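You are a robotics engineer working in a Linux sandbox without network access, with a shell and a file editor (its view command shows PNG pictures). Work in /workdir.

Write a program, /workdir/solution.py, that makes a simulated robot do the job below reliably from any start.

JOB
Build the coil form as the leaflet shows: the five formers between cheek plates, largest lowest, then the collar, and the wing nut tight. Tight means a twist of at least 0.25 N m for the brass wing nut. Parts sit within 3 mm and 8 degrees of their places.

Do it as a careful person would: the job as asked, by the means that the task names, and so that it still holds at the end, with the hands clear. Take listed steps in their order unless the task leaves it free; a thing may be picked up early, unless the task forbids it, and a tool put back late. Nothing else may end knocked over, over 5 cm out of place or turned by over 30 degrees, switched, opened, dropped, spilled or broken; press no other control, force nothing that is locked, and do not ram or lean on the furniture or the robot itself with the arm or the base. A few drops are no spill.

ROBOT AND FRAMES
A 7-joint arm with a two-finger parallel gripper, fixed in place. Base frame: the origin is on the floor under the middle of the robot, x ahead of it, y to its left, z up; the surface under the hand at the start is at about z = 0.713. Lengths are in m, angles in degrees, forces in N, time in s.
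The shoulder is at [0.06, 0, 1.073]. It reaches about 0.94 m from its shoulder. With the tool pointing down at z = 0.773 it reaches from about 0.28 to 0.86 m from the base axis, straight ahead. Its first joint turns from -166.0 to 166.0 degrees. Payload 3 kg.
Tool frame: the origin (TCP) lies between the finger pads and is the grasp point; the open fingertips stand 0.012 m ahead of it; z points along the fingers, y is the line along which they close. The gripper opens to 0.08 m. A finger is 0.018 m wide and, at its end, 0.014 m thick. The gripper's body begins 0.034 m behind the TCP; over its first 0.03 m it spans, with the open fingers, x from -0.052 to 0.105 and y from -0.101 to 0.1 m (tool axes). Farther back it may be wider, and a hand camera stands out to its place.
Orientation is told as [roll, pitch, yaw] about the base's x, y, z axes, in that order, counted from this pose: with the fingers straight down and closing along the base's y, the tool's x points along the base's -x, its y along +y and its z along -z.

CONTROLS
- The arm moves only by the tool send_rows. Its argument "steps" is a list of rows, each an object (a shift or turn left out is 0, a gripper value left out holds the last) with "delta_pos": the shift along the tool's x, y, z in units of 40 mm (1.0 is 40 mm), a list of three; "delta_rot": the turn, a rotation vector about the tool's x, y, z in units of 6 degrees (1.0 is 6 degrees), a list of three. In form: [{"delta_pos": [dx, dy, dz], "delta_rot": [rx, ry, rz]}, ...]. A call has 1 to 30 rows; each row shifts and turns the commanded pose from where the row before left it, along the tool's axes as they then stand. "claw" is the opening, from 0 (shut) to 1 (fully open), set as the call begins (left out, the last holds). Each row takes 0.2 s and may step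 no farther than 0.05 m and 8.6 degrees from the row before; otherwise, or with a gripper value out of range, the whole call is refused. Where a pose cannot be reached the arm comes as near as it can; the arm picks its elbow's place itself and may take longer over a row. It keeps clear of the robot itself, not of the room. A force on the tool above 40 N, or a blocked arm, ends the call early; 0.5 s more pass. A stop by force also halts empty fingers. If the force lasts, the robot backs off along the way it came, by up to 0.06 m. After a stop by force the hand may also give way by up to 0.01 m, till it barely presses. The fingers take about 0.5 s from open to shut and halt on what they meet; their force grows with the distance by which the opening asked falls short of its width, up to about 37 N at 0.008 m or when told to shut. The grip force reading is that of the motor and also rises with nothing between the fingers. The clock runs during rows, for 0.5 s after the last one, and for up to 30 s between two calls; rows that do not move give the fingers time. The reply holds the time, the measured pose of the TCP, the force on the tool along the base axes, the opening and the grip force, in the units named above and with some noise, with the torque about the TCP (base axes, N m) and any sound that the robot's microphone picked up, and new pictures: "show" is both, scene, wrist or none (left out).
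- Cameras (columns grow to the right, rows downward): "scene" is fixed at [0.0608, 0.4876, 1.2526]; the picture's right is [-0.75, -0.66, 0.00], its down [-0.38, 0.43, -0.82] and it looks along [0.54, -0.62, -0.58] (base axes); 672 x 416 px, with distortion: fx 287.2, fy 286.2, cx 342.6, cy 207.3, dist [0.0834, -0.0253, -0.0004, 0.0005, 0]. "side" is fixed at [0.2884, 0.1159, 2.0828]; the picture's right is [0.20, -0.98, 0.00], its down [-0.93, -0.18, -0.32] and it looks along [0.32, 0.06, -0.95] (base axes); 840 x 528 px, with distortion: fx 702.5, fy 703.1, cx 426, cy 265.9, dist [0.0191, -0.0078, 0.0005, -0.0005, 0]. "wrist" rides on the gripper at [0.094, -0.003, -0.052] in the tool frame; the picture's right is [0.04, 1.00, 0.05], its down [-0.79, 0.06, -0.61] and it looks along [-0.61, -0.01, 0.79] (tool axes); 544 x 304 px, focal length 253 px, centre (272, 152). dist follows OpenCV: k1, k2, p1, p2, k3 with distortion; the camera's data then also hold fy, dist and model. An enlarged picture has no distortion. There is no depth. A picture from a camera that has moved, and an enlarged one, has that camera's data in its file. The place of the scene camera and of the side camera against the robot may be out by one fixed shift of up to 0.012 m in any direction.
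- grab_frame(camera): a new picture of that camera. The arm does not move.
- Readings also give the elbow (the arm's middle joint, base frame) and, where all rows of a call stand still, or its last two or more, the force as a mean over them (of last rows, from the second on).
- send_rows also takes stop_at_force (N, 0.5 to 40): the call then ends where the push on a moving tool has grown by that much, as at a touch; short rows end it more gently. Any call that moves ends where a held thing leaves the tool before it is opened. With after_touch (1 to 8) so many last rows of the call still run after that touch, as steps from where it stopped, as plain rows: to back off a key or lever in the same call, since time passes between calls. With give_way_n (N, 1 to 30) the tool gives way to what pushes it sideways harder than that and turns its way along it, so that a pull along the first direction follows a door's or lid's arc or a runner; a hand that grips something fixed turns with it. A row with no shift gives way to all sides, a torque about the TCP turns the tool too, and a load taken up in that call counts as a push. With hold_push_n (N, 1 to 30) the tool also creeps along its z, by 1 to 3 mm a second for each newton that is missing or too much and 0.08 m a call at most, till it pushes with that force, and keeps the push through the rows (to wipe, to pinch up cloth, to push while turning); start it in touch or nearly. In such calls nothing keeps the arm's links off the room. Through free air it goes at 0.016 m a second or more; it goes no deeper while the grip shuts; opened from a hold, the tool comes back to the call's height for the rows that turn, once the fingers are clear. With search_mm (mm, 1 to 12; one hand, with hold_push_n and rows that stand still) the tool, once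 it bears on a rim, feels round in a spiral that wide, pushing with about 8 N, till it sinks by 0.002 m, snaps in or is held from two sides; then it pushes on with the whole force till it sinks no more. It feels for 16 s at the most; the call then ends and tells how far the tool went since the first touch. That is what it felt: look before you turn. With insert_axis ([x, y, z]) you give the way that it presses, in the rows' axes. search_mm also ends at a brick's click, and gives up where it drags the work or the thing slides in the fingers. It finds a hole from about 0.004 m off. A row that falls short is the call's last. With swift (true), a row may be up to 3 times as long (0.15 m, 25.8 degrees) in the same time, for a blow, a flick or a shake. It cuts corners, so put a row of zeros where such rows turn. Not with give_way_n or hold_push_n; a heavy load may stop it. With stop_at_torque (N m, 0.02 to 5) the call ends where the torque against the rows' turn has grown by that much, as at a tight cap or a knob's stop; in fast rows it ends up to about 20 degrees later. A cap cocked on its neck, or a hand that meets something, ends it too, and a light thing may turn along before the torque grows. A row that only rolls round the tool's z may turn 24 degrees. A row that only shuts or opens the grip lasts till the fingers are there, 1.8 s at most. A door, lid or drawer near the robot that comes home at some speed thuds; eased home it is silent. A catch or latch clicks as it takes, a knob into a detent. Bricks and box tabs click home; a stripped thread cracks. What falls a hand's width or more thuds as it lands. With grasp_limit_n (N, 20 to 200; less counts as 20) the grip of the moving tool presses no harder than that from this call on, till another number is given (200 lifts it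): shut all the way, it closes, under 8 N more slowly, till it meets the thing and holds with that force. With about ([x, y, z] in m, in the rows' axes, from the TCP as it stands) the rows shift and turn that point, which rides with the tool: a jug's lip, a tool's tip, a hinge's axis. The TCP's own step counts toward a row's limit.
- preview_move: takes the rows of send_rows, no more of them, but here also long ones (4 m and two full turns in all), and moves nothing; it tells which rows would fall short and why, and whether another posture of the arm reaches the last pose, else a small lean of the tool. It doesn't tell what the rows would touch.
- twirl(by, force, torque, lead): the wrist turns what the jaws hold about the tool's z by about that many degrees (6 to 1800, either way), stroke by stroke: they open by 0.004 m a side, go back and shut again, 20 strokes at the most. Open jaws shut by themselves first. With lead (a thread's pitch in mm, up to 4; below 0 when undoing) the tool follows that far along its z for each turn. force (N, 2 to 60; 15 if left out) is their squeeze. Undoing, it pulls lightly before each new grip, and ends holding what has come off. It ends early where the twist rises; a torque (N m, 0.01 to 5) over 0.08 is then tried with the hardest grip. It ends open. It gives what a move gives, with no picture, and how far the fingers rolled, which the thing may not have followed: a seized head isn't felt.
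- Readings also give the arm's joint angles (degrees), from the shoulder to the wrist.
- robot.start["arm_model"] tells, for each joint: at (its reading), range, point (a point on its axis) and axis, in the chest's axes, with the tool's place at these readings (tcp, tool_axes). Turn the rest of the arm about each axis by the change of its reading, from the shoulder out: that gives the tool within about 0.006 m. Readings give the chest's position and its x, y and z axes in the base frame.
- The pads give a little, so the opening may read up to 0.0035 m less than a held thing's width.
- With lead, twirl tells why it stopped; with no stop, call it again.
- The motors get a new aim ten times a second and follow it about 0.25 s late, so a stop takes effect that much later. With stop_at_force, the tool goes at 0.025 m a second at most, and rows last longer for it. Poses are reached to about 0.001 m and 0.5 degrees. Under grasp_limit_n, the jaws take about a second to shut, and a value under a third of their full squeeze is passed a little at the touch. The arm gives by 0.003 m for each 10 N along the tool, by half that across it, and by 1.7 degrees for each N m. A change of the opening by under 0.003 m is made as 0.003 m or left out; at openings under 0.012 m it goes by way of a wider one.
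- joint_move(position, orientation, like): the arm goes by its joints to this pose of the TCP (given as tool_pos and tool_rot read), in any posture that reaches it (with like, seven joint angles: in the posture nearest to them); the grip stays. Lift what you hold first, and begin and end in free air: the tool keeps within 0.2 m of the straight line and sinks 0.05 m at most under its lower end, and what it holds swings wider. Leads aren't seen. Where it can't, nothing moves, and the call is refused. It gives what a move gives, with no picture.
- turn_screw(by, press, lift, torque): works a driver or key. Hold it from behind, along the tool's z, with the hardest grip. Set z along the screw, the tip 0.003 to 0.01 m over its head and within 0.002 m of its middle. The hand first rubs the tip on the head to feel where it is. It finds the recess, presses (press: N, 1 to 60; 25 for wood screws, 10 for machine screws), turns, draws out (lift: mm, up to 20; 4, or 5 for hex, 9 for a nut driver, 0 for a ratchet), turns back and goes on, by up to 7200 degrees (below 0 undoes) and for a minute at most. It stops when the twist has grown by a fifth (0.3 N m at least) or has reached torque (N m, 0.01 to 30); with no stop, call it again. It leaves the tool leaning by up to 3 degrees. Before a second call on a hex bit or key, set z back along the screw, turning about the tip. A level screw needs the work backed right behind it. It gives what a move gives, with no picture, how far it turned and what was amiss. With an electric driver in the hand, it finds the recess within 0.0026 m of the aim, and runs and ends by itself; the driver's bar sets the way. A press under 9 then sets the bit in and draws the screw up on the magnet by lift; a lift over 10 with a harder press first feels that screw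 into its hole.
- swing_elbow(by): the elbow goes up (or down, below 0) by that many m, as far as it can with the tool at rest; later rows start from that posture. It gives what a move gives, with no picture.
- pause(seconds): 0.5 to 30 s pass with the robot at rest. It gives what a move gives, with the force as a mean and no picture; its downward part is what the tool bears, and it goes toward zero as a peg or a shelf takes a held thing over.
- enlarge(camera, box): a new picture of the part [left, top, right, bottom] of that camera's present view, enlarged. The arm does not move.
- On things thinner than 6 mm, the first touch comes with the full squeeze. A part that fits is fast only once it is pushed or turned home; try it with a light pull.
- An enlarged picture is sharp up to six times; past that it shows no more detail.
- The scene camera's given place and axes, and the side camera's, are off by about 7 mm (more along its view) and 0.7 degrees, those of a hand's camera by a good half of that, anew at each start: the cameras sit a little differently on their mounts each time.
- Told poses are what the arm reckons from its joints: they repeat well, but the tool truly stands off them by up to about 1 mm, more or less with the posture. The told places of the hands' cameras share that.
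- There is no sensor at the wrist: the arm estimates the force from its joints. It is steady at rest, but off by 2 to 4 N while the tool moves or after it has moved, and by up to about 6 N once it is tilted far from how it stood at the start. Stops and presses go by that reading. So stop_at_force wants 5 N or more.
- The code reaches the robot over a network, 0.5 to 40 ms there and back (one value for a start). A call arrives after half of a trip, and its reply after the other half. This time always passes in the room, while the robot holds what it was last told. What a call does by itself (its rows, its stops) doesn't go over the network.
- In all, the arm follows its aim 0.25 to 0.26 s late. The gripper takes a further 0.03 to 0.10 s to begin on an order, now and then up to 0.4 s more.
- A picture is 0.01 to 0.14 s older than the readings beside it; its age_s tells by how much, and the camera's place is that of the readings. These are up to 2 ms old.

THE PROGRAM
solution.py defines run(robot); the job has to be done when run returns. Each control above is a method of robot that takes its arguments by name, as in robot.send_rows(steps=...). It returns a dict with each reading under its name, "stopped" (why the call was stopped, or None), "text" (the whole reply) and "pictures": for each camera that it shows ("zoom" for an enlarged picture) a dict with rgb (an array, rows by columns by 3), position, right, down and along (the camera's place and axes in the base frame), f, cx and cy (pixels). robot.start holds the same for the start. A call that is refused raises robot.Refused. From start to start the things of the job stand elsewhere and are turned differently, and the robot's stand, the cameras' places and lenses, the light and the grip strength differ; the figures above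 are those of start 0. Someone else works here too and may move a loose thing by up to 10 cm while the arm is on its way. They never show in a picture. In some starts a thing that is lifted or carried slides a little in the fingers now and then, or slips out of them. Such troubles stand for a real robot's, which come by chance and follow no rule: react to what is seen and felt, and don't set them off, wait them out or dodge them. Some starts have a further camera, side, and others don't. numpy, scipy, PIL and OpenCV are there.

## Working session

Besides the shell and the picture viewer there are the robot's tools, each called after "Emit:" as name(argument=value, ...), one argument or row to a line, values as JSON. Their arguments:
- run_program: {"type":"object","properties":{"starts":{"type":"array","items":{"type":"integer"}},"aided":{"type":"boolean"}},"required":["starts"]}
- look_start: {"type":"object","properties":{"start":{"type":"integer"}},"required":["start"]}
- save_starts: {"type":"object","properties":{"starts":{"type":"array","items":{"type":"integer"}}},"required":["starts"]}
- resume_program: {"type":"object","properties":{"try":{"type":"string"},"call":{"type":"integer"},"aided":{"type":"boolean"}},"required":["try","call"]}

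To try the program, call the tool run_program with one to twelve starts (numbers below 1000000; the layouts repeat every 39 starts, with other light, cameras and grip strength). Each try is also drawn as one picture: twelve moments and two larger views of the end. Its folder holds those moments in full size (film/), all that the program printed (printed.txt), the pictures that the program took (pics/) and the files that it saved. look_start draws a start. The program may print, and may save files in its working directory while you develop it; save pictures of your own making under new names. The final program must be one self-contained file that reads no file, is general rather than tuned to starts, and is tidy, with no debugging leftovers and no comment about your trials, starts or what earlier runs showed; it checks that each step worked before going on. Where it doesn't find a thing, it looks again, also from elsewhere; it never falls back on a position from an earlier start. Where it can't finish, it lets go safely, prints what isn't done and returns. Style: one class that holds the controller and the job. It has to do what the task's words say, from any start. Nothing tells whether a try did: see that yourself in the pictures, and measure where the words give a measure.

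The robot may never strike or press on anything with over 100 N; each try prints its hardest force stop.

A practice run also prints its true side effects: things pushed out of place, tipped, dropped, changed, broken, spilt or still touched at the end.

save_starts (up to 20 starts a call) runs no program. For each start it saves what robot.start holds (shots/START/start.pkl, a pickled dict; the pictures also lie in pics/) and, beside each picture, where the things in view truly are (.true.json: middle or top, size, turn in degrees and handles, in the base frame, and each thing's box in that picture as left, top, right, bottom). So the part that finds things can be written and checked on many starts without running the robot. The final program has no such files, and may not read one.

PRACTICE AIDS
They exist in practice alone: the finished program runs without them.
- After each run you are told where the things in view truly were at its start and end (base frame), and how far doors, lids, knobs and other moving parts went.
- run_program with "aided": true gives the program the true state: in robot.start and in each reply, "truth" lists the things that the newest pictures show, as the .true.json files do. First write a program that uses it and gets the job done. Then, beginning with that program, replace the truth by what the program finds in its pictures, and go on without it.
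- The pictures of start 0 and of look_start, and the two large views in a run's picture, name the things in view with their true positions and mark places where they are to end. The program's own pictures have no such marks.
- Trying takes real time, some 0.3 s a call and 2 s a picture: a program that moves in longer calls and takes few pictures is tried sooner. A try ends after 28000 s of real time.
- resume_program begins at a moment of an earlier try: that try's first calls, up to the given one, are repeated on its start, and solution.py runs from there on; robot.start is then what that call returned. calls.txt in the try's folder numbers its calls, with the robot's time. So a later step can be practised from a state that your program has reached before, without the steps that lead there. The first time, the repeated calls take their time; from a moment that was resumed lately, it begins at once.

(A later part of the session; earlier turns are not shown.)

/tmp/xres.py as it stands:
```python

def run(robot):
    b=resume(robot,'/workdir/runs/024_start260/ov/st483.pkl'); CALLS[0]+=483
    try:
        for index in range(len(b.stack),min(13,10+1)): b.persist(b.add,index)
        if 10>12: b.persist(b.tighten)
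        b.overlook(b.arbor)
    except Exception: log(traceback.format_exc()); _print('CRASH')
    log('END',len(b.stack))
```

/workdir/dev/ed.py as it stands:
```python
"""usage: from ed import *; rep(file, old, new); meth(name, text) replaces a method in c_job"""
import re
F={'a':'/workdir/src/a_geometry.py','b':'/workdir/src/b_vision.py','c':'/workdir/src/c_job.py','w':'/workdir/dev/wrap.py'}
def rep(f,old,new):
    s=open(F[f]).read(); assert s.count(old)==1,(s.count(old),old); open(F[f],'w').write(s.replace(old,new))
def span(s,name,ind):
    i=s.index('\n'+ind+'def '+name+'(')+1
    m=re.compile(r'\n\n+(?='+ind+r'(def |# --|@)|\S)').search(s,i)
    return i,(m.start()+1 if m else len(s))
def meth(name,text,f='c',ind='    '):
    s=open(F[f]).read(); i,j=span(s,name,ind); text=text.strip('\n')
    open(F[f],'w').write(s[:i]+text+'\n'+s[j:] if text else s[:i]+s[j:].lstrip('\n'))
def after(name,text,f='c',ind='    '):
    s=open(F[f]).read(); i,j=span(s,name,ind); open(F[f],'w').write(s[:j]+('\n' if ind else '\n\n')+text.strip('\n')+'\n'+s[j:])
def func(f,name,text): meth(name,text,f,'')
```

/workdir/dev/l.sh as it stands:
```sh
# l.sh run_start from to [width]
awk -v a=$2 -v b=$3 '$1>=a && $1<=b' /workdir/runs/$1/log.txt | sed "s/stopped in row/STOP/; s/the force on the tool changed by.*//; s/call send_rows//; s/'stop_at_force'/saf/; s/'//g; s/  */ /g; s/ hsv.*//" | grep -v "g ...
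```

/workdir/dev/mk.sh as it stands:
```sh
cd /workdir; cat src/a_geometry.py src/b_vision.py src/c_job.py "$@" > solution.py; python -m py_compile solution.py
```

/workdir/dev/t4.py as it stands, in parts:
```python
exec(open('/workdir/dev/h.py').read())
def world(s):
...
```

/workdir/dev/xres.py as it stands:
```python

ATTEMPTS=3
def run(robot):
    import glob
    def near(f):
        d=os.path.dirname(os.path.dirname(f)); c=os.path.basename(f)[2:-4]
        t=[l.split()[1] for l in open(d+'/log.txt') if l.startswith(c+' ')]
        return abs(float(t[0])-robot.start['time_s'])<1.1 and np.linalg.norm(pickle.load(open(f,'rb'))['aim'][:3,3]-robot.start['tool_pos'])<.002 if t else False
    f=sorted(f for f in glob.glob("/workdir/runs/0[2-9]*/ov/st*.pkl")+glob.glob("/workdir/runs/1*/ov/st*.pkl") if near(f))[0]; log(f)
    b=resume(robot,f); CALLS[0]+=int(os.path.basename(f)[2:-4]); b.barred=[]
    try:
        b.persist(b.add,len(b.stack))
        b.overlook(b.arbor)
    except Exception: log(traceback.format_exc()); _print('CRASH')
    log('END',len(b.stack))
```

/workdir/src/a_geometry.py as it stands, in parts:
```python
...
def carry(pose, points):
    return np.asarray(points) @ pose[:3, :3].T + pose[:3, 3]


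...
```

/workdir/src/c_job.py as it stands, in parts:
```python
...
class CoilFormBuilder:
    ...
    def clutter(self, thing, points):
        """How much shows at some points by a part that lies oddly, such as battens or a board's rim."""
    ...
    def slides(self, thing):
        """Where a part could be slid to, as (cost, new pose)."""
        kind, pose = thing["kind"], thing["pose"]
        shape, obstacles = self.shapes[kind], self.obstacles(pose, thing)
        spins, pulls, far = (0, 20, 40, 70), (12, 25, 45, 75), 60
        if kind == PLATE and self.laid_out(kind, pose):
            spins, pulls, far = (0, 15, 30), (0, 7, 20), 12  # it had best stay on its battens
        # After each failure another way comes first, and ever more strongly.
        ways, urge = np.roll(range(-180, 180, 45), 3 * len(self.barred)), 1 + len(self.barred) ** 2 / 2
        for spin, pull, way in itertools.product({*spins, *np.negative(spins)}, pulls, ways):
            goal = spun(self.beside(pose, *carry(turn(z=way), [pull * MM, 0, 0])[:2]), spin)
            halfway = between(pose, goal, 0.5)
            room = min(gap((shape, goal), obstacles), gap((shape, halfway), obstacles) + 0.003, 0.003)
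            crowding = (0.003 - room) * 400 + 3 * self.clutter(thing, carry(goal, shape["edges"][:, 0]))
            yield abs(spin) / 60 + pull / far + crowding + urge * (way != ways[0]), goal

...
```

```bash
cd /workdir/dev && cat > /tmp/e5.py <<'X'
import sys; sys.path.insert(0,'/workdir/dev')
from ed import *
rep('c','''            crowding = (0.003 - room) * 400 + 3 * self.clutter(thing, carry(goal, shape["edges"][:, 0]))
            yield abs(spin) / 60 + pull / far + crowding + urge * (way != ways[0]), goal''',
'''            effort = abs(spin) / 60 + pull / far + 3 * self.clutter(thing, carry(goal, shape["edges"][:, 0]))
            yield effort + urge * ((0.003 - room) * 400 + (way != ways[0])), goal''')
X
python /tmp/e5.py && cd .. && sh dev/mk.sh dev/wrap.py dev/xres.py && cat dev/t4.py | head -40
```

```text
exec(open('/workdir/dev/h.py').read())
def world(s):
    st,T=load(s)
    class R: start=st; Refused=KeyError
    b=CoilFormBuilder(R); e=[e for e in T if 'arbor' in e['name']][0]; b.scale=round(e['size'][1]/.15,3); b.shapes=kit_shapes(b.scale)
    b.arbor=shift(*e['centre'][:2],e['foot_top_z'][0])@turn(z=e['yaw']+90)
    for e in T:
        k=[k for k in set(ORDER) if k.split()[0] in e['name'].split()[:2] and 'board' not in e['name']]
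        if k:
            p=shift(*e['centre'][:2],e['foot_top_z'][0])@turn(z=e['yaw']+(0 if k[0]==NUT else 90))
            if k[0]==NUT and e['tilt']>45: p=p@shift(0,.011,.009)@turn(x=90)
            b.loose.append({'kind':k[0],'pose':p})
    b.overview=dict(b.lens,image=0*b.lens['image'][...,0]); b.last_seen={t['kind']:t['pose'] for t in b.loose}
    return b
if __name__=='__main__':
  for s in range(39):
    b=world(s); out=[]
    for k in ORDER:
        if not b.known(k): out.append('?'); b.stack.append(k); continue
        c,t=min([(b.plan_grip(t),t) for t in b.known(k)],key=lambda x:x[0][0])
        if c[0]<np.inf: out.append('%.1f'%c[0]+('f%.0f'%(b.release_height(inverse(c[1]))*1e3) if b.release_height(inverse(c[1]))>.035 else '')+('o%.0f'%((c[3]-c[2])*1e3) if c[3]-c[2]<.005 else ''))
        elif k==NUT: out.append("L%.1f"%b.plan_tip(t,t["pose"])[0] if tilt_of(t['pose'])>45 else 'NO')
        else: t0=time.process_time(); d=b.plan_slide(t); out.append("D%.1f(%.0fs"%(d[0],time.process_time()-t0)+(" o%.0f %.0fmm %.0fdeg)"%(d[2]*1e3,apart(d[3],t["pose"])*1e3,yaw_of(d[3]@inverse(t["pose"]))) if d[0]<np.inf else ")"))
        b.forget(t); b.stack.append(k)
    print(s,' '.join(out))
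```

Emit:
resume_program(
  try="042_start262",
  call=739,
  aided=true,
)

```text
start 262: the program ran to its end; ended at 1480 s after 199 calls; force stops 0; side effects: none; picture: runs/045_start262/film.png
truly, at the start (base frame, m): former arbor middle [0.523, 0.519, 0.781], turned 41.0 degrees; brown cheek plate middle [0.152, 0.741, 0.725], turned 164.0 degrees; red coil former middle [0.748, 0.295, 0.72], turned 117.0 degrees; brown cheek plate middle [0.218, 0.682, 0.725], turned 137.0 degrees; yellow coil former middle [0.646, 0.337, 0.72], turned -94.0 degrees; brown cheek plate middle [0.265, 0.627, 0.725], turned 142.0 degrees; green coil former middle [0.71, 0.422, 0.72], turned 122.0 degrees; brown cheek plate middle [0.255, 0.837, 0.725], turned -30.0 degrees; blue coil former middle [0.675, 0.223, 0.72], turned -34.0 degrees; brown cheek plate middle [0.312, 0.778, 0.725], turned 136.0 degrees; white coil former middle [0.591, 0.41, 0.72], turned 88.0 degrees; brown cheek plate middle [0.373, 0.722, 0.725], turned 139.0 degrees; clamp collar middle [0.582, 0.299, 0.719], turned -9.0 degrees; brass wing nut middle [0.589, 0.227, 0.724], turned -73.0 degrees; former board middle [0.666, 0.334, 0.709], turned -60.0 degrees
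truly, at the end (base frame, m): 
Trying again: the white former cannot be gripped as it lies.
```

```bash
cd /workdir; sh dev/l.sh 045_start262 700 1000 170 | grep -E "drag|grasp|END|accept"; sed -i "s/b.last_seen={t/b.homes=b.last_seen={t/; s/b.homes=b.last_seen=\(.*\)/b.last_seen=\1; b.homes=dict(b.last_seen)/" dev/t4.py; python dev/t4.py | grep -E "D|NO|\?|inf"
```

```text
745 1017 drag 7.25 [582.4 448.8 707. ] y37.2 t0.0 to [576.7 374. 707. ] y57.2 t0.0 tool [ 0.5 -3.4 28.9] y-82.2 t130.0 0.02964715482887908 20.3s
765 1072 drag 7.33 [581.7 446.2 706.2] y34.3 t0.0 to [610.9 412. 706.2] y14.3 t0.0 tool [ 0.6 -3.3 28.9] y-79.3 t130.0 0.03009068268880563 21.3s
781 1124 drag 5.74 [582.1 445.8 705.6] y34.1 t0.0 to [611.3 411.6 705.6] y14.1 t0.0 tool [ 0.6 -3.3 28.9] y-79.1 t130.0 0.030127782237173516 8.0s
797 1163 drag 11.44 [582.3 445.9 705.2] y34.4 t0.0 to [611.5 411.7 705.2] y14.4 t0.0 tool [ 0.6 -3.3 28.9] y-79.4 t130.0 0.030071213819638898 20.0s
817 1217 drag 12.63 [582.1 445.9 705.9] y34.2 t0.0 to [639.2 494.6 705.9] y54.2 t0.0 tool [-1.1 -3.2 28.9] y-109.2 t130.0 0.03228034350643691 9.0s
837 1262 drag 6.12 [582.3 445.8 705.3] y34.0 t0.0 to [576.4 371. 705.3] y34.0 t0.0 tool [ 0.7 -3.3 28.9] y-79.0 t130.0 0.03013673293999511 8.2s
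857 1306 drag 24.63 [581.5 443.9 705.4] y29.7 t0.0 to [610.6 409.6 705.4] y9.7 t0.0 tool [ 0.9 -3.3 28.9] y-74.7 t130.0 0.031097030101419024 18.9s
873 1356 drag 6.96 [581.2 443.7 705.6] y29.6 t0.0 to [656. 437.7 705.6] y9.6 t0.0 tool [ 0.9 -3.3 28.9] y-74.6 t130.0 0.031132704824194737 7.8s
889 1395 drag 9.52 [581.2 444.6 705.4] y29.9 t0.0 to [524.2 395.9 705.4] y29.9 t0.0 tool [ 0.9 -3.3 28.9] y-74.9 t130.0 0.031050862020291753 2.5s
907 1431 grasp white former [532.3 403.4 705.5] y31.2 t0.0 tool [-12.1 0. 15.9] y-180.0 t170.0 open 7.8 fall 0 [ 514.2 8.5 10.3 -163. ]
937 1476 fit 45 accept white 0.98 d [-0.1 0.4 0. ] [ 0. 0. -0.] share 1.00
938 1480 END 10
4 0.2 0.4 0.2 0.8 0.4 0.4 0.0 0.0 0.3 D1.4(9s o36 12mm -20deg) 0.2 0.0 L2.0
9 0.0 0.2 0.2 0.2 0.0 0.2 0.2 0.0 0.0 0.0 D1.3(1s o69 0mm 30deg) 0.0 L2.0
14 0.2 1.1 0.0 D2.2(2s o63 45mm -20deg) 0.0 0.3 0.0 0.8 0.0 0.3 0.0 0.0 0.0
16 0.7 1.1 0.2 1.0 0.2 D1.9(2s o53 25mm -20deg) 0.2 0.2 0.2 0.2 0.2 0.0 0.0
18 0.2 0.5 0.1 0.4 0.1 0.8 0.1 0.0 0.1 D1.3(8s o31 12mm -40deg) 0.0 0.0 0.5
22 0.3 1.2 0.0 0.2 0.0 0.3 0.1 0.0 0.0 0.0 D1.4(1s o56 0mm 15deg) 0.0 0.4
26 0.1 0.2 0.0 D2.2(2s o66 45mm -40deg) 0.3 0.2 0.0 0.0 0.0 0.2 0.0 0.0 0.0
33 0.3 0.2 0.0 0.2 0.0 0.2 0.1 0.0 D0.7(0s o70 0mm 15deg) 0.0 D1.8(1s o57 0mm 30deg) 0.3 0.8
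38 0.8 D1.7(1s o70 12mm -20deg) 0.2 1.2 0.6 0.9 0.3 0.2 0.2 0.2 0.4 0.0 0.0
```

```bash
cd /workdir && sh dev/mk.sh dev/wrap.py && cp -r src /tmp/src_run046
```

```text
(no output)
```

Emit:
run_program(
  starts=[312,316,321,323,317,324,325,331,337,343,344,346],
  aided=true,
)

```text
start 312: the program ran to its end; ended at 888 s after 614 calls; force stops 0; side effects: none; picture: runs/046_start312/film.png
truly, at the start (base frame, m): former arbor middle [0.701, 0.192, 0.785], turned -118.0 degrees; brown cheek plate middle [0.575, 0.512, 0.734], turned 96.0 degrees; red coil former middle [0.695, -0.09, 0.729], turned -95.0 degrees; brown cheek plate middle [0.618, 0.43, 0.734], turned -89.0 degrees; yellow coil former middle [0.8, -0.15, 0.729], turned -19.0 degrees; brown cheek plate middle [0.655, 0.358, 0.734], turned -75.0 degrees; green coil former middle [0.777, -0.026, 0.729], turned 25.0 degrees; brown cheek plate middle [0.706, 0.566, 0.734], turned -75.0 degrees; blue coil former middle [0.683, -0.153, 0.729], turned -36.0 degrees; brown cheek plate middle [0.741, 0.495, 0.734], turned -60.0 degrees; white coil former middle [0.685, -0.032, 0.729], turned 55.0 degrees; brown cheek plate middle [0.779, 0.414, 0.734], turned 118.0 degrees; clamp collar middle [0.578, -0.021, 0.728], turned 4.0 degrees; brass wing nut middle [0.578, -0.116, 0.733], turned 27.0 degrees; cheek board middle [0.678, 0.463, 0.722], turned -65.0 degrees
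truly, at the end (base frame, m): former arbor middle [0.701, 0.192, 0.785], turned -118.0 degrees; brown cheek plate middle [0.701, 0.192, 0.781], turned -118.0 degrees; red coil former middle [0.701, 0.192, 0.754], turned -118.0 degrees; brown cheek plate middle [0.702, 0.192, 0.8], turned 62.0 degrees; yellow coil former middle [0.701, 0.192, 0.772], turned 63.0 degrees; brown cheek plate middle [0.702, 0.192, 0.818], turned -119.0 degrees; green coil former middle [0.701, 0.193, 0.791], turned -118.0 degrees; brown cheek plate middle [0.702, 0.192, 0.836], turned -119.0 degrees; blue coil former middle [0.701, 0.192, 0.809], turned 62.0 degrees; brown cheek plate middle [0.701, 0.192, 0.745], turned 62.0 degrees; white coil former middle [0.701, 0.192, 0.827], turned 62.0 degrees; brown cheek plate middle [0.701, 0.192, 0.763], turned -118.0 degrees; clamp collar middle [0.701, 0.193, 0.844], turned 66.0 degrees; brass wing nut middle [0.701, 0.192, 0.86], turned -29.0 degrees; cheek board middle [0.678, 0.463, 0.722], turned -65.0 degrees; former board middle [0.708, -0.092, 0.718], turned -92.0 degrees
The coil form is built and the wing nut is tight.

start 316: the program ran to its end; ended at 1208 s after 797 calls; force stops 1, the hardest at 40 N; side effects: none; picture: runs/046_start316/film.png
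truly, at the start (base frame, m): former arbor middle [0.524, 0.469, 0.777], turned -129.0 degrees; brown cheek plate middle [0.188, 0.669, 0.721], turned 139.0 degrees; red coil former middle [0.664, 0.32, 0.717], turned 157.0 degrees; brown cheek plate middle [0.252, 0.618, 0.721], turned 158.0 degrees; yellow coil former middle [0.753, 0.333, 0.717], turned 108.0 degrees; brown cheek plate middle [0.324, 0.566, 0.721], turned -43.0 degrees; green coil former middle [0.686, 0.416, 0.717], turned 88.0 degrees; brown cheek plate middle [0.268, 0.77, 0.721], turned 159.0 degrees; blue coil former middle [0.662, 0.229, 0.717], turned 108.0 degrees; brown cheek plate middle [0.338, 0.727, 0.721], turned -15.0 degrees; white coil former middle [0.608, 0.378, 0.717], turned 122.0 degrees; brown cheek plate middle [0.404, 0.675, 0.721], turned -36.0 degrees; clamp collar middle [0.581, 0.273, 0.715], turned -134.0 degrees; brass wing nut middle [0.609, 0.2, 0.719], turned -103.0 degrees; cheek board middle [0.296, 0.672, 0.71], turned -37.0 degrees
truly, at the end (base frame, m): former arbor middle [0.524, 0.469, 0.777], turned -130.0 degrees; brown cheek plate middle [0.524, 0.469, 0.772], turned -129.0 degrees; red coil former middle [0.524, 0.468, 0.743], turned -127.0 degrees; brown cheek plate middle [0.524, 0.469, 0.791], turned 50.0 degrees; yellow coil former middle [0.524, 0.468, 0.763], turned -130.0 degrees; brown cheek plate middle [0.524, 0.469, 0.734], turned -127.0 degrees; green coil former middle [0.524, 0.468, 0.782], turned -130.0 degrees; brown cheek plate middle [0.523, 0.468, 0.753], turned -130.0 degrees; blue coil former middle [0.524, 0.469, 0.801], turned 50.0 degrees; brown cheek plate middle [0.524, 0.469, 0.811], turned 50.0 degrees; white coil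 former middle [0.523, 0.468, 0.82], turned 50.0 degrees; brown cheek plate middle [0.524, 0.469, 0.83], turned 50.0 degrees; clamp collar middle [0.524, 0.468, 0.838], turned -24.0 degrees; brass wing nut middle [0.524, 0.469, 0.855], turned 144.0 degrees; former board middle [0.678, 0.319, 0.705], turned -48.0 degrees; coil form leaflet middle [0.796, 0.659, 0.832], turned -44.0 degrees
Trying again: the cheek plate slipped out of the fingers.
Trying again: the fingers landed on something beside the wing nut.
The coil form is built and the wing nut is tight.

start 321: the program ran to its end; ended at 1217 s after 809 calls; force stops 2, the hardest at 40 N; side effects: none; picture: runs/046_start321/film.png
truly, at the start (base frame, m): former arbor middle [0.35, 0.504, 0.791], turned -75.0 degrees; brown cheek plate middle [0.074, 0.747, 0.738], turned -67.0 degrees; red coil former middle [0.541, 0.326, 0.735], turned -22.0 degrees; brown cheek plate middle [0.124, 0.672, 0.738], turned 134.0 degrees; yellow coil former middle [0.656, 0.305, 0.735], turned -144.0 degrees; brown cheek plate middle [0.168, 0.598, 0.738], turned -30.0 degrees; green coil former middle [0.542, 0.419, 0.735], turned -75.0 degrees; brown cheek plate middle [0.2, 0.814, 0.738], turned -83.0 degrees; blue coil former middle [0.59, 0.251, 0.735], turned -148.0 degrees; brown cheek plate middle [0.245, 0.741, 0.738], turned -72.0 degrees; white coil former middle [0.478, 0.349, 0.735], turned 35.0 degrees; brown cheek plate middle [0.29, 0.672, 0.738], turned 97.0 degrees; clamp collar middle [0.464, 0.258, 0.733], turned 137.0 degrees; brass wing nut middle [0.478, 0.224, 0.737], turned -8.0 degrees; cheek board middle [0.18, 0.706, 0.728], turned -59.0 degrees
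truly, at the end (base frame, m): former arbor middle [0.35, 0.504, 0.791], turned -75.0 degrees; brown cheek plate middle [0.35, 0.504, 0.751], turned 105.0 degrees; red coil former middle [0.35, 0.504, 0.76], turned -75.0 degrees; brown cheek plate middle [0.349, 0.504, 0.769], turned -75.0 degrees; yellow coil former middle [0.35, 0.505, 0.778], turned -75.0 degrees; brown cheek plate middle [0.35, 0.504, 0.787], turned -75.0 degrees; green coil former middle [0.35, 0.504, 0.796], turned -76.0 degrees; brown cheek plate middle [0.35, 0.504, 0.842], turned 104.0 degrees; blue coil former middle [0.35, 0.504, 0.815], turned -75.0 degrees; brown cheek plate middle [0.35, 0.505, 0.824], turned 104.0 degrees; white coil former middle [0.35, 0.504, 0.833], turned 104.0 degrees; brown cheek plate middle [0.35, 0.504, 0.805], turned -76.0 degrees; clamp collar middle [0.35, 0.505, 0.85], turned 121.0 degrees; brass wing nut middle [0.35, 0.504, 0.866], turned -91.0 degrees; former board middle [0.564, 0.325, 0.724], turned -40.0 degrees; cheek board middle [0.179, 0.707, 0.728], turned -59.0 degrees
Trying again: the red former is not where it was.
Trying again: the fingers landed on something beside the wing nut.
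Trying again: the wing nut cannot be gripped as it lies.
The coil form is built and the wing nut is tight.

start 323: the program ran to its end; ended at 1159 s after 785 calls; force stops 0; side effects: none; picture: runs/046_start323/film.png
truly, at the start (base frame, m): former arbor middle [0.498, 0.455, 0.793], turned 62.0 degrees; brown cheek plate middle [0.193, 0.631, 0.733], turned 156.0 degrees; red coil former middle [0.636, 0.273, 0.729], turned 126.0 degrees; brown cheek plate middle [0.268, 0.589, 0.733], turned -29.0 degrees; yellow coil former middle [0.769, 0.318, 0.729], turned -88.0 degrees; brown cheek plate middle [0.34, 0.548, 0.733], turned 155.0 degrees; green coil former middle [0.63, 0.377, 0.729], turned 97.0 degrees; brown cheek plate middle [0.261, 0.74, 0.733], turned 161.0 degrees; blue coil former middle [0.682, 0.201, 0.729], turned 40.0 degrees; brown cheek plate middle [0.332, 0.7, 0.733], turned 161.0 degrees; white coil former middle [0.574, 0.291, 0.729], turned 142.0 degrees; brown cheek plate middle [0.401, 0.661, 0.733], turned 164.0 degrees; clamp collar middle [0.564, 0.203, 0.727], turned 2.0 degrees; brass wing nut middle [0.631, 0.189, 0.733], turned -71.0 degrees; cheek board middle [0.298, 0.645, 0.721], turned -29.0 degrees
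truly, at the end (base frame, m): former arbor middle [0.498, 0.455, 0.793], turned 62.0 degrees; brown cheek plate middle [0.498, 0.455, 0.748], turned 62.0 degrees; red coil former middle [0.498, 0.455, 0.758], turned 62.0 degrees; brown cheek plate middle [0.498, 0.455, 0.788], turned -119.0 degrees; yellow coil former middle [0.498, 0.455, 0.778], turned 62.0 degrees; brown cheek plate middle [0.498, 0.455, 0.768], turned 61.0 degrees; green coil former middle [0.497, 0.455, 0.799], turned 61.0 degrees; brown cheek plate middle [0.498, 0.455, 0.809], turned -119.0 degrees; blue coil former middle [0.497, 0.455, 0.819], turned 61.0 degrees; brown cheek plate middle [0.498, 0.455, 0.849], turned -120.0 degrees; white coil former middle [0.498, 0.455, 0.839], turned 60.0 degrees; brown cheek plate middle [0.497, 0.455, 0.829], turned -119.0 degrees; clamp collar middle [0.498, 0.455, 0.858], turned 122.0 degrees; brass wing nut middle [0.498, 0.455, 0.876], turned -137.0 degrees; former board middle [0.659, 0.279, 0.717], turned -37.0 degrees; cheek board middle [0.298, 0.645, 0.721], turned -29.0 degrees
Trying again: the green former slipped out of the fingers.
Trying again: the white former did not go over the post.
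Trying again: the cheek plate is not seen in the fingers.
Trying again: the cheek plate is not seen in the fingers.
Trying again: the cheek plate is not seen in the fingers.
Trying again: the collar is not where it was.
Trying again: the wing nut slipped out of the fingers.
The coil form is built and the wing nut is tight.

start 317: the program ran to its end; ended at 949 s after 668 calls; force stops 0; side effects: none; picture: runs/046_start317/film.png
truly, at the start (base frame, m): former arbor middle [0.373, 0.488, 0.775], turned -11.0 degrees; brown cheek plate middle [0.048, 0.661, 0.726], turned -72.0 degrees; red coil former middle [0.506, 0.228, 0.721], turned -118.0 degrees; brown cheek plate middle [0.095, 0.589, 0.726], turned 115.0 degrees; yellow coil former middle [0.603, 0.249, 0.721], turned -109.0 degrees; brown cheek plate middle [0.155, 0.526, 0.726], turned -33.0 degrees; green coil former middle [0.506, 0.345, 0.721], turned 99.0 degrees; brown cheek plate middle [0.15, 0.743, 0.726], turned -27.0 degrees; blue coil former middle [0.539, 0.124, 0.721], turned -69.0 degrees; brown cheek plate middle [0.207, 0.678, 0.726], turned -52.0 degrees; white coil former middle [0.431, 0.216, 0.721], turned -2.0 degrees; brown cheek plate middle [0.256, 0.608, 0.726], turned 119.0 degrees; clamp collar middle [0.399, 0.178, 0.719], turned 106.0 degrees; brass wing nut middle [0.455, 0.127, 0.723], turned -86.0 degrees; cheek board middle [0.152, 0.634, 0.715], turned -51.0 degrees; coil form leaflet middle [0.656, 0.55, 0.831], turned -52.0 degrees
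truly, at the end (base frame, m): former arbor middle [0.373, 0.488, 0.775], turned -11.0 degrees; brown cheek plate middle [0.373, 0.488, 0.736], turned 169.0 degrees; red coil former middle [0.373, 0.488, 0.745], turned -11.0 degrees; brown cheek plate middle [0.373, 0.488, 0.753], turned -11.0 degrees; yellow coil former middle [0.373, 0.488, 0.762], turned -11.0 degrees; brown cheek plate middle [0.373, 0.488, 0.771], turned -11.0 degrees; green coil former middle [0.373, 0.488, 0.78], turned 169.0 degrees; brown cheek plate middle [0.373, 0.488, 0.789], turned 169.0 degrees; blue coil former middle [0.373, 0.488, 0.798], turned -11.0 degrees; brown cheek plate middle [0.373, 0.488, 0.806], turned 169.0 degrees; white coil former middle [0.373, 0.488, 0.815], turned -11.0 degrees; brown cheek plate middle [0.373, 0.488, 0.824], turned -12.0 degrees; clamp collar middle [0.373, 0.488, 0.832], turned 156.0 degrees; brass wing nut middle [0.373, 0.488, 0.847], turned -63.0 degrees; cheek board middle [0.151, 0.637, 0.715], turned -52.0 degrees; coil form leaflet middle [0.656, 0.55, 0.831], turned -52.0 degrees
The coil form is built and the wing nut is tight.

start 324: the program ran to its end; ended at 1018 s after 691 calls; force stops 1, the hardest at 40 N; side effects: none; picture: runs/046_start324/film.png
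truly, at the start (base frame, m): former arbor middle [0.552, 0.551, 0.788], turned -147.0 degrees; brown cheek plate middle [0.172, 0.678, 0.738], turned 138.0 degrees; red coil former middle [0.786, 0.39, 0.733], turned -178.0 degrees; brown cheek plate middle [0.252, 0.629, 0.738], turned 149.0 degrees; yellow coil former middle [0.652, 0.354, 0.733], turned 77.0 degrees; brown cheek plate middle [0.336, 0.581, 0.738], turned 149.0 degrees; green coil former middle [0.681, 0.479, 0.733], turned -17.0 degrees; brown cheek plate middle [0.238, 0.785, 0.738], turned -45.0 degrees; blue coil former middle [0.692, 0.296, 0.733], turned 115.0 degrees; brown cheek plate middle [0.323, 0.736, 0.738], turned 161.0 degrees; white coil former middle [0.617, 0.407, 0.733], turned 130.0 degrees; brown cheek plate middle [0.404, 0.689, 0.738], turned -44.0 degrees; clamp collar middle [0.55, 0.376, 0.732], turned -144.0 degrees; brass wing nut middle [0.631, 0.273, 0.735], turned -151.0 degrees; former board middle [0.681, 0.38, 0.722], turned -56.0 degrees
truly, at the end (base frame, m): former arbor middle [0.552, 0.551, 0.788], turned -147.0 degrees; brown cheek plate middle [0.552, 0.552, 0.802], turned -147.0 degrees; red coil former middle [0.552, 0.552, 0.757], turned -147.0 degrees; brown cheek plate middle [0.552, 0.551, 0.784], turned 33.0 degrees; yellow coil former middle [0.552, 0.552, 0.775], turned -147.0 degrees; brown cheek plate middle [0.552, 0.552, 0.766], turned 34.0 degrees; green coil former middle [0.552, 0.551, 0.793], turned 33.0 degrees; brown cheek plate middle [0.552, 0.552, 0.748], turned 33.0 degrees; blue coil former middle [0.552, 0.552, 0.811], turned -148.0 degrees; brown cheek plate middle [0.553, 0.551, 0.838], turned 33.0 degrees; white coil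 former middle [0.552, 0.552, 0.829], turned 32.0 degrees; brown cheek plate middle [0.552, 0.552, 0.82], turned -149.0 degrees; clamp collar middle [0.553, 0.552, 0.846], turned -21.0 degrees; brass wing nut middle [0.552, 0.551, 0.861], turned 157.0 degrees; former board middle [0.681, 0.38, 0.722], turned -56.0 degrees; coil form leaflet middle [0.748, 0.753, 0.843], turned -41.0 degrees
Trying again: the green former slipped out of the fingers.
The coil form is built and the wing nut is tight.

start 325: the program ran to its end; ended at 1073 s after 721 calls; force stops 0; side effects: none; picture: runs/046_start325/film.png
truly, at the start (base frame, m): former arbor middle [0.507, 0.522, 0.779], turned -57.0 degrees; brown cheek plate middle [0.219, 0.736, 0.728], turned 107.0 degrees; red coil former middle [0.655, 0.33, 0.722], turned 44.0 degrees; brown cheek plate middle [0.259, 0.664, 0.728], turned -57.0 degrees; yellow coil former middle [0.771, 0.357, 0.722], turned 3.0 degrees; brown cheek plate middle [0.294, 0.591, 0.728], turned -68.0 degrees; green coil former middle [0.631, 0.444, 0.722], turned -127.0 degrees; brown cheek plate middle [0.322, 0.798, 0.728], turned 109.0 degrees; blue coil former middle [0.718, 0.25, 0.722], turned 150.0 degrees; brown cheek plate middle [0.361, 0.727, 0.728], turned 127.0 degrees; white coil former middle [0.56, 0.353, 0.722], turned 18.0 degrees; brown cheek plate middle [0.402, 0.651, 0.728], turned 127.0 degrees; clamp collar middle [0.539, 0.301, 0.721], turned 73.0 degrees; brass wing nut middle [0.631, 0.241, 0.724], turned 178.0 degrees
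truly, at the end (base frame, m): former arbor middle [0.507, 0.522, 0.779], turned -57.0 degrees; brown cheek plate middle [0.507, 0.522, 0.738], turned -57.0 degrees; red coil former middle [0.507, 0.522, 0.748], turned 123.0 degrees; brown cheek plate middle [0.508, 0.522, 0.775], turned 124.0 degrees; yellow coil former middle [0.508, 0.522, 0.766], turned 123.0 degrees; brown cheek plate middle [0.508, 0.522, 0.757], turned -57.0 degrees; green coil former middle [0.507, 0.522, 0.784], turned -56.0 degrees; brown cheek plate middle [0.508, 0.522, 0.829], turned 123.0 degrees; blue coil former middle [0.507, 0.522, 0.802], turned 123.0 degrees; brown cheek plate middle [0.507, 0.522, 0.793], turned -57.0 degrees; white coil former middle [0.508, 0.522, 0.82], turned 123.0 degrees; brown cheek plate middle [0.507, 0.522, 0.811], turned -57.0 degrees; clamp collar middle [0.508, 0.522, 0.837], turned 167.0 degrees; brass wing nut middle [0.507, 0.522, 0.853], turned -140.0 degrees; cheek board middle [0.31, 0.692, 0.716], turned -61.0 degrees; former board middle [0.665, 0.347, 0.711], turned -32.0 degrees
Trying again: the wing nut slipped out of the fingers.
The coil form is built and the wing nut is tight.

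start 331: the program ran to its end; ended at 1004 s after 689 calls; force stops 0; side effects: none; picture: runs/046_start331/film.png
truly, at the start (base frame, m): former arbor middle [0.425, 0.489, 0.782], turned 141.0 degrees; brown cheek plate middle [0.129, 0.646, 0.732], turned 132.0 degrees; red coil former middle [0.616, 0.276, 0.726], turned -26.0 degrees; brown cheek plate middle [0.201, 0.596, 0.732], turned 146.0 degrees; yellow coil former middle [0.738, 0.356, 0.726], turned 38.0 degrees; brown cheek plate middle [0.275, 0.542, 0.732], turned -49.0 degrees; green coil former middle [0.616, 0.396, 0.726], turned -91.0 degrees; brown cheek plate middle [0.204, 0.761, 0.732], turned -53.0 degrees; blue coil former middle [0.707, 0.218, 0.726], turned -21.0 degrees; brown cheek plate middle [0.278, 0.708, 0.732], turned -37.0 degrees; white coil former middle [0.544, 0.33, 0.726], turned 166.0 degrees; brown cheek plate middle [0.351, 0.653, 0.732], turned -33.0 degrees; clamp collar middle [0.554, 0.211, 0.725], turned -118.0 degrees; brass wing nut middle [0.592, 0.191, 0.728], turned 44.0 degrees; cheek board middle [0.236, 0.649, 0.72], turned -35.0 degrees
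truly, at the end (base frame, m): former arbor middle [0.425, 0.489, 0.782], turned 141.0 degrees; brown cheek plate middle [0.425, 0.489, 0.741], turned 141.0 degrees; red coil former middle [0.425, 0.49, 0.751], turned -39.0 degrees; brown cheek plate middle [0.426, 0.489, 0.796], turned 141.0 degrees; yellow coil former middle [0.426, 0.489, 0.769], turned -38.0 degrees; brown cheek plate middle [0.425, 0.489, 0.778], turned -39.0 degrees; green coil former middle [0.425, 0.489, 0.787], turned -39.0 degrees; brown cheek plate middle [0.425, 0.49, 0.76], turned 140.0 degrees; blue coil former middle [0.425, 0.49, 0.805], turned -39.0 degrees; brown cheek plate middle [0.425, 0.49, 0.814], turned 141.0 degrees; white coil former middle [0.425, 0.49, 0.823], turned 141.0 degrees; brown cheek plate middle [0.425, 0.49, 0.832], turned 140.0 degrees; clamp collar middle [0.425, 0.49, 0.84], turned -68.0 degrees; brass wing nut middle [0.425, 0.489, 0.855], turned -120.0 degrees; cheek board middle [0.236, 0.65, 0.72], turned -35.0 degrees; former board middle [0.641, 0.303, 0.715], turned -26.0 degrees
Trying again: the yellow former slipped out of the fingers.
The coil form is built and the wing nut is tight.

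start 337: the program ran to its end; ended at 945 s after 629 calls; force stops 1, the hardest at 40 N; side effects: none; picture: runs/046_start337/film.png
truly, at the start (base frame, m): former arbor middle [0.698, 0.264, 0.779], turned 161.0 degrees; brown cheek plate middle [0.375, 0.448, 0.725], turned -28.0 degrees; red coil former middle [0.924, 0.031, 0.72], turned -84.0 degrees; brown cheek plate middle [0.452, 0.393, 0.725], turned -21.0 degrees; yellow coil former middle [0.79, 0.051, 0.72], turned 117.0 degrees; brown cheek plate middle [0.527, 0.342, 0.725], turned -21.0 degrees; green coil former middle [0.829, 0.145, 0.72], turned -142.0 degrees; brown cheek plate middle [0.442, 0.56, 0.725], turned -25.0 degrees; blue coil former middle [0.827, -0.001, 0.72], turned 127.0 degrees; brown cheek plate middle [0.517, 0.508, 0.725], turned -23.0 degrees; white coil former middle [0.715, 0.102, 0.72], turned -134.0 degrees; brown cheek plate middle [0.599, 0.451, 0.725], turned -45.0 degrees; clamp collar middle [0.693, 0.009, 0.719], turned -78.0 degrees; brass wing nut middle [0.728, -0.066, 0.722], turned -143.0 degrees; cheek board middle [0.485, 0.452, 0.713], turned -33.0 degrees
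truly, at the end (base frame, m): former arbor middle [0.699, 0.264, 0.779], turned 161.0 degrees; brown cheek plate middle [0.699, 0.264, 0.737], turned 160.0 degrees; red coil former middle [0.699, 0.264, 0.746], turned -20.0 degrees; brown cheek plate middle [0.699, 0.265, 0.756], turned -19.0 degrees; yellow coil former middle [0.698, 0.265, 0.765], turned 160.0 degrees; brown cheek plate middle [0.699, 0.264, 0.775], turned -19.0 degrees; green coil former middle [0.699, 0.264, 0.784], turned -20.0 degrees; brown cheek plate middle [0.699, 0.264, 0.794], turned -19.0 degrees; blue coil former middle [0.699, 0.264, 0.804], turned 161.0 degrees; brown cheek plate middle [0.699, 0.264, 0.813], turned -20.0 degrees; white coil former middle [0.699, 0.264, 0.823], turned -22.0 degrees; brown cheek plate middle [0.699, 0.264, 0.832], turned -22.0 degrees; clamp collar middle [0.698, 0.265, 0.84], turned 21.0 degrees; brass wing nut middle [0.699, 0.264, 0.857], turned 157.0 degrees; coil form leaflet middle [0.948, 0.365, 0.834], turned -54.0 degrees; former board middle [0.804, 0.048, 0.708], turned -51.0 degrees
The coil form is built and the wing nut is tight.

start 343: the program ran to its end; ended at 905 s after 626 calls; force stops 0; side effects: none; picture: runs/046_start343/film.png
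truly, at the start (base frame, m): former arbor middle [0.449, 0.472, 0.771], turned 131.0 degrees; brown cheek plate middle [0.11, 0.672, 0.722], turned 162.0 degrees; red coil former middle [0.743, 0.258, 0.718], turned -6.0 degrees; brown cheek plate middle [0.17, 0.608, 0.722], turned 140.0 degrees; yellow coil former middle [0.58, 0.253, 0.718], turned -110.0 degrees; brown cheek plate middle [0.216, 0.546, 0.722], turned -40.0 degrees; green coil former middle [0.622, 0.41, 0.718], turned 137.0 degrees; brown cheek plate middle [0.218, 0.763, 0.722], turned 119.0 degrees; blue coil former middle [0.628, 0.167, 0.718], turned -19.0 degrees; brown cheek plate middle [0.265, 0.695, 0.722], turned 108.0 degrees; white coil former middle [0.527, 0.327, 0.718], turned -45.0 degrees; brown cheek plate middle [0.326, 0.634, 0.722], turned 128.0 degrees; clamp collar middle [0.485, 0.241, 0.716], turned -121.0 degrees; brass wing nut middle [0.566, 0.203, 0.72], turned -26.0 degrees; former board middle [0.618, 0.267, 0.707], turned -47.0 degrees; coil form leaflet middle [0.717, 0.617, 0.826], turned -50.0 degrees
truly, at the end (base frame, m): former arbor middle [0.449, 0.472, 0.771], turned 131.0 degrees; brown cheek plate middle [0.449, 0.472, 0.785], turned 131.0 degrees; red coil former middle [0.45, 0.472, 0.741], turned 131.0 degrees; brown cheek plate middle [0.449, 0.472, 0.732], turned 132.0 degrees; yellow coil former middle [0.449, 0.473, 0.759], turned -49.0 degrees; brown cheek plate middle [0.449, 0.472, 0.767], turned -48.0 degrees; green coil former middle [0.449, 0.472, 0.776], turned 131.0 degrees; brown cheek plate middle [0.449, 0.473, 0.802], turned -49.0 degrees; blue coil former middle [0.449, 0.472, 0.793], turned -49.0 degrees; brown cheek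 plate middle [0.449, 0.473, 0.75], turned -49.0 degrees; brown cheek plate middle [0.449, 0.472, 0.82], turned 131.0 degrees; clamp collar middle [0.449, 0.473, 0.827], turned -110.0 degrees; brass wing nut middle [0.449, 0.472, 0.842], turned 8.0 degrees; former board middle [0.618, 0.267, 0.707], turned -47.0 degrees; coil form leaflet middle [0.717, 0.617, 0.826], turned -50.0 degrees; cheek board middle [0.217, 0.653, 0.711], turned -51.0 degrees
Trying again: the red former is not where it was.
The coil form is built and the wing nut is tight.

start 344: the program ran to its end; ended at 1242 s after 863 calls; force stops 1, the hardest at 40 N; side effects: none; picture: runs/046_start344/film.png
truly, at the start (base frame, m): former arbor middle [0.604, 0.322, 0.779], turned 85.0 degrees; brown cheek plate middle [0.239, 0.404, 0.721], turned 161.0 degrees; red coil former middle [0.682, 0.093, 0.718], turned -149.0 degrees; brown cheek plate middle [0.317, 0.373, 0.721], turned -26.0 degrees; yellow coil former middle [0.839, 0.087, 0.718], turned 135.0 degrees; brown cheek plate middle [0.396, 0.334, 0.721], turned -42.0 degrees; green coil former middle [0.734, 0.194, 0.718], turned 115.0 degrees; brown cheek plate middle [0.297, 0.526, 0.721], turned 151.0 degrees; blue coil former middle [0.719, -0.014, 0.718], turned 108.0 degrees; brown cheek plate middle [0.373, 0.495, 0.721], turned 139.0 degrees; white coil former middle [0.619, 0.149, 0.718], turned 116.0 degrees; brown cheek plate middle [0.445, 0.455, 0.721], turned -40.0 degrees; clamp collar middle [0.601, 0.071, 0.716], turned 43.0 degrees; brass wing nut middle [0.621, 0.011, 0.72], turned -50.0 degrees
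truly, at the end (base frame, m): former arbor middle [0.604, 0.322, 0.779], turned 85.0 degrees; brown cheek plate middle [0.604, 0.321, 0.735], turned 85.0 degrees; red coil former middle [0.604, 0.322, 0.745], turned -95.0 degrees; brown cheek plate middle [0.604, 0.322, 0.755], turned -95.0 degrees; yellow coil former middle [0.604, 0.322, 0.765], turned -95.0 degrees; brown cheek plate middle [0.604, 0.322, 0.775], turned -94.0 degrees; green coil former middle [0.604, 0.322, 0.785], turned 87.0 degrees; brown cheek plate middle [0.603, 0.322, 0.795], turned 85.0 degrees; blue coil former middle [0.604, 0.322, 0.805], turned 85.0 degrees; brown cheek plate middle [0.604, 0.322, 0.815], turned 85.0 degrees; white coil former middle [0.604, 0.322, 0.825], turned 84.0 degrees; brown cheek plate middle [0.604, 0.322, 0.835], turned -96.0 degrees; clamp collar middle [0.604, 0.322, 0.843], turned 126.0 degrees; brass wing nut middle [0.604, 0.322, 0.86], turned 172.0 degrees; coil form leaflet middle [0.827, 0.437, 0.828], turned -43.0 degrees; former board middle [0.706, 0.096, 0.706], turned -56.0 degrees
Trying again: the cheek plate slipped out of the fingers.
Trying again: the yellow former slipped out of the fingers.
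Trying again: the yellow former slipped out of the fingers.
Trying again: the fingers landed on something beside the wing nut.
Trying again: the wing nut slipped out of the fingers.
Trying again: the arm was stopped: stopped in row 16: the held thing left the tool; the commanded pose is now the measured one.
The coil form is built and the wing nut is tight.

start 346: the program ran to its end; ended at 1499 s after 1109 calls; force stops 1, the hardest at 40 N; side effects: none; picture: runs/046_start346/film.png
truly, at the start (base frame, m): former arbor middle [0.798, 0.004, 0.788], turned -98.0 degrees; brown cheek plate middle [0.648, 0.409, 0.734], turned 85.0 degrees; red coil former middle [0.668, -0.198, 0.728], turned -123.0 degrees; brown cheek plate middle [0.654, 0.32, 0.734], turned -71.0 degrees; yellow coil former middle [0.799, -0.264, 0.728], turned -16.0 degrees; brown cheek plate middle [0.651, 0.221, 0.734], turned 81.0 degrees; green coil former middle [0.822, -0.151, 0.728], turned 66.0 degrees; brown cheek plate middle [0.781, 0.412, 0.734], turned 110.0 degrees; blue coil former middle [0.704, -0.288, 0.728], turned 87.0 degrees; brown cheek plate middle [0.784, 0.317, 0.734], turned 90.0 degrees; white coil former middle [0.719, -0.128, 0.728], turned -29.0 degrees; brown cheek plate middle [0.777, 0.226, 0.734], turned -103.0 degrees; clamp collar middle [0.623, -0.13, 0.727], turned -176.0 degrees; brass wing nut middle [0.6, -0.267, 0.73], turned -58.0 degrees
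truly, at the end (base frame, m): former arbor middle [0.798, 0.004, 0.788], turned -98.0 degrees; brown cheek plate middle [0.798, 0.004, 0.746], turned 82.0 degrees; red coil former middle [0.798, 0.004, 0.755], turned 82.0 degrees; brown cheek plate middle [0.797, 0.004, 0.765], turned 82.0 degrees; yellow coil former middle [0.798, 0.004, 0.774], turned 82.0 degrees; brown cheek plate middle [0.798, 0.004, 0.803], turned -99.0 degrees; green coil former middle [0.798, 0.004, 0.793], turned 82.0 degrees; brown cheek plate middle [0.797, 0.004, 0.841], turned 81.0 degrees; blue coil former middle [0.798, 0.004, 0.812], turned -98.0 degrees; brown cheek plate middle [0.797, 0.004, 0.784], turned 82.0 degrees; white coil former middle [0.798, 0.004, 0.831], turned 81.0 degrees; brown cheek plate middle [0.798, 0.005, 0.822], turned -99.0 degrees; clamp collar middle [0.798, 0.005, 0.849], turned -65.0 degrees; brass wing nut middle [0.798, 0.004, 0.866], turned 35.0 degrees; former board middle [0.733, -0.203, 0.717], turned -91.0 degrees; coil form leaflet middle [1.057, -0.042, 0.841], turned -96.0 degrees
Trying again: the red former is not where it was.
Trying again: the wing nut slipped out of the fingers.
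Trying again: the fingers landed on something beside the wing nut.
Trying again: the wing nut was not found.
Trying again: the fingers landed on something beside the wing nut.
Trying again: the wing nut slipped out of the fingers.
Trying again: the wing nut slipped out of the fingers.
Trying again: the wing nut is not seen in the fingers.
Trying again: the wing nut is not seen in the fingers.
Trying again: the wing nut is not seen in the fingers.
The coil form is built and the wing nut is tight.
```

```bash
cd /workdir; for d in runs/046*; do echo "$(basename $d) $(grep -h ' twist ' $d/log.txt | awk '{printf "%s ",$4}') wound $(grep -c WOUND $d/log.txt) collar $(awk '/ADD 11/{f=1} /ADD 12/{f=0} f' $d/log.txt | grep -c "force': 8")"; grep -h -E "above|over 40|limit" $d/log.txt | sed "s/call send_rows//; s/  */ /g" | cut -c1-260; done
```

```text
046_start312 0.02 0.03 -0.04 -0.02 0.06 0.00 0.04 0.39 0.41 0.47  wound 0 collar 1
046_start316 0.02 0.00 -0.12 0.08 0.04 -0.02 0.01 0.06 0.15 0.12 0.15 0.04 0.07 0.16 0.08 0.71  wound 0 collar 2
608 862 {'claw': 0.0} [619.9 233.1 723.7] F [1.0, -0.7, -1.5] Tz 0.07 w 0.0445 q7 31.0 stopped in row 2: the force on the tool passed its limit at 40 N (the readings are from after the stop); the commanded pose is now the measured one
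046_start317 0.03 0.18 0.18 0.01 -0.04 0.15 -0.05 0.05 -0.09 -0.13 0.04 0.09 0.46  wound 0 collar 1
046_start321 0.08 0.03 0.07 0.06 0.02 0.06 0.02 0.04 0.36 0.41 0.58  wound 0 collar 1
443 590 {'stop_at_force': 25} [201.4 818.7 755.3] F [0.5, 0.1, 0.7] Tz -0.13 w 0.0672 q7 -164.6 stopped in row 11: the force on the tool passed its limit at 40 N (the readings are from after the stop); the commanded pose is now the measured one
655 928 {'stop_at_force': 7.0} [479.2 230.2 742.1] F [-3.6, -0.2, 1.7] Tz 0.12 w 0.056 q7 -113.0 stopped in row 9: the force on the tool passed its limit at 40 N (the readings are from after the stop); the commanded pose is now the measured one
046_start323 0.01 0.02 0.16 0.02 0.07 0.07 -0.01 -0.03 0.02 -0.01 0.03 0.62  wound 0 collar 1
046_start324 0.06 0.02 0.04 0.09 0.01 0.05 -0.01 0.01 0.04 0.44 0.53  wound 0 collar 1
532 717 {'claw': 0.0} [630.8 279.1 740.6] F [-0.5, 1.0, 1.8] Tz -0.08 w 0.0414 q7 89.7 stopped in row 2: the force on the tool passed its limit at 40 N (the readings are from after the stop); the commanded pose is now the measured one
046_start325 -0.01 0.08 0.03 -0.11 -0.09 0.00 0.12 -0.04 0.03 0.01 0.05 0.68  wound 0 collar 1
046_start331 -0.11 -0.06 -0.12 -0.03 -0.02 0.02 -0.05 -0.02 -0.05 0.09 0.29 0.77  wound 0 collar 1
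046_start337 -0.02 -0.06 0.04 -0.02 0.05 -0.08 0.05 0.04 0.27 0.35 0.54  wound 5 collar 1
100 101 {'stop_at_force': 8} [693. 244.9 757.3] F [2.8, -0.6, 1.4] Tz 0.21 w 0.0562 q7 70.0 stopped in row 18: the force on the tool passed its limit at 40 N (the readings are from after the stop); the commanded pose is now the measured one
046_start343 0.10 0.04 0.05 0.04 0.11 0.01 0.03 0.31 0.45  wound 0 collar 1
046_start344 0.03 0.20 -0.04 -0.06 0.00 0.05 -0.01 0.14 0.01 0.30 0.45  wound 0 collar 1
697 954 {'stop_at_force': 7.0} [722.7 103.8 724.1] F [0.8, 1.4, 2.3] Tz -0.01 w 0.059 q7 74.9 stopped in row 9: the force on the tool passed its limit at 40 N (the readings are from after the stop); the commanded pose is now the measured one
046_start346 -0.03 0.09 0.02 0.09 -0.06 0.14 -0.04 0.06 -0.02 0.50  wound 0 collar 1
831 1055 {'stop_at_force': 7.0} [ 649.1 -282.9 735.7] F [-0.9, -0.9, -0.6] Tz -0.09 w 0.058 q7 -180.0 stopped in row 9: the force on the tool passed its limit at 40 N (the readings are from after the stop); the commanded pose is now the measured one
```

```bash
cd /workdir && for s in 316 321 344 346; do echo == $s; grep -v -E " sift | nutc |TRUTH|survey" runs/046_start$s/log.txt | grep -B6 "landed on something" | grep -E "grasp|confirm|7.0" | sed "s/call send_rows//; s/  */ /g; s/stopped in row/STOP/; s/the force on the tool//; s/'stop_at_force'/saf/; s/(the readings.*//" | cut -c1-170; grep -A1 "landed on something" runs/046_start$s/log.txt | grep -o "('brass[^)]*)"; done
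```

```text
== 316
553 764 fit 110 confirm wing 0.76 d [-1. -0.7 5.4] [-0. 0. 1.1] share 1.00
553 764 grasp wing nut [621.2 199.1 719.7] y12.3 t93.2 tool [ 0.3 2.7 14.7] y83.2 t98.8 open 13.0 fall 0 [498.6 35.5 10.3 65. ]
556 773 fit 111 confirm wing 0.76 d [-0.2 -0.1 -0.5] [-3. 3. -0.] share 1.00
563 783 {saf: 7.0} [607.3 202.9 725.8] F [0.0, -1.3, 0.8] Tz 0.02 w 0.058 q7 34.0 STOP 9:  changed by as much as was asked; the commanded pose now lies on the row's line,
('brass', 610, 201, 718, -103.0, 90)
== 321
517 692 fit 108 confirm wing 0.84 d [ 0.1 -0.1 -0. ] [-0. 0. 1.6] share 0.96
517 692 grasp wing nut [477.8 234.4 736.2] y82.5 t90.0 tool [ 0.9 2.9 14.1] y73.0 t102.0 open 13.0 fall 0 [ 415.3 60.7 10.3 -109. ]
520 701 fit 109 confirm wing 0.81 d [-0.1 0.1 -0.3] [ 0.1 5.8 -0.8] share 1.00
526 710 {saf: 7.0} [476.4 220.9 745.2] F [-2.3, -0.2, 0.5] Tz -0.17 w 0.0558 q7 -101.9 STOP 9:  changed by as much as was asked; the commanded pose now lies on the row's 
526 710 PRINT Trying again: the fingers landed on something beside the wing nut.
('brass', 476, 224, 737, -8.0, 90)
('brass', 478, 296, 401, -51.0, 0)
== 344
578 745 fit 128 confirm wing 0.87 d [ 0. 0.1 -0. ] [-0. 0. 0.6] share 0.74
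578 745 grasp wing nut [629.3 19.8 719.9] y39.6 t90.0 tool [ 0.7 2.2 15.4] y73.0 t102.0 open 13.0 fall 0 [481.1 42.9 9.9 -77. ]
581 755 fit 129 confirm wing 0.82 d [-0.2 0.3 0.1] [3.9 4.3 0.3] share 1.00
588 765 {saf: 7.0} [618. 10.2 728.1] F [1.3, -0.2, 0.0] Tz 0.26 w 0.059 q7 -61.8 STOP 8:  changed by as much as was asked; the commanded pose now lies on the row's line, 
('brass', 620, 12, 720, -50.0, 90)
== 346
559 751 fit 118 confirm wing 0.77 d [-0.9 0.5 3. ] [-0. -0. 0.2] share 1.00
559 751 grasp wing nut [ 593.1 -204.9 738.2] y60.0 t142.2 tool [-0.1 -0.2 14.7] y98.3 t49.3 open 13.0 fall 0 [477. 36.1 5.5 51. ]
561 760 {saf: 12} [ 589.1 -197.2 771. ] F [-1.0, 0.5, 1.7] Tz 0.12 w 0.058 q7 18.0 
562 760 fit 119 confirm wing 0.76 d [ 0.4 0.1 -0.8] [-0. -0. -0.1] share 1.00
569 769 {saf: 7.0} [ 589.5 -197.1 735.3] F [-1.5, 0.3, 1.9] Tz 0.11 w 0.058 q7 18.0 STOP 6:  changed by as much as was asked; the commanded pose now lies on the row's lin
734 912 fit 157 confirm wing 0.75 d [-0.1 0.1 0. ] [-0. -0. -1.2] share 1.00
734 912 grasp wing nut [ 591.3 -205.4 738.3] y77.2 t140.8 tool [-0.2 0.9 15. ] y99.8 t17.9 open 13.0 fall 0 [580.6 1.3 58.3 3. ]
737 921 fit 158 confirm wing 0.71 d [ 0.8 0. -0. ] [-0. -0. 2.1] share 0.99
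744 930 {saf: 7.0} [ 584.6 -199.6 736.6] F [-2.5, -2.1, 1.6] Tz -0.1 w 0.0576 q7 -5.5 STOP 6:  changed by as much as was asked; the commanded pose now lies on the row's l
('brass', 590, -199, 727, 50.0, 144)
('brass', 636, -229, 396, -96.0, 0)
('brass', 587, -201, 727, 66.0, 143)
('brass', 636, -229, 396, -96.0, 0)
```

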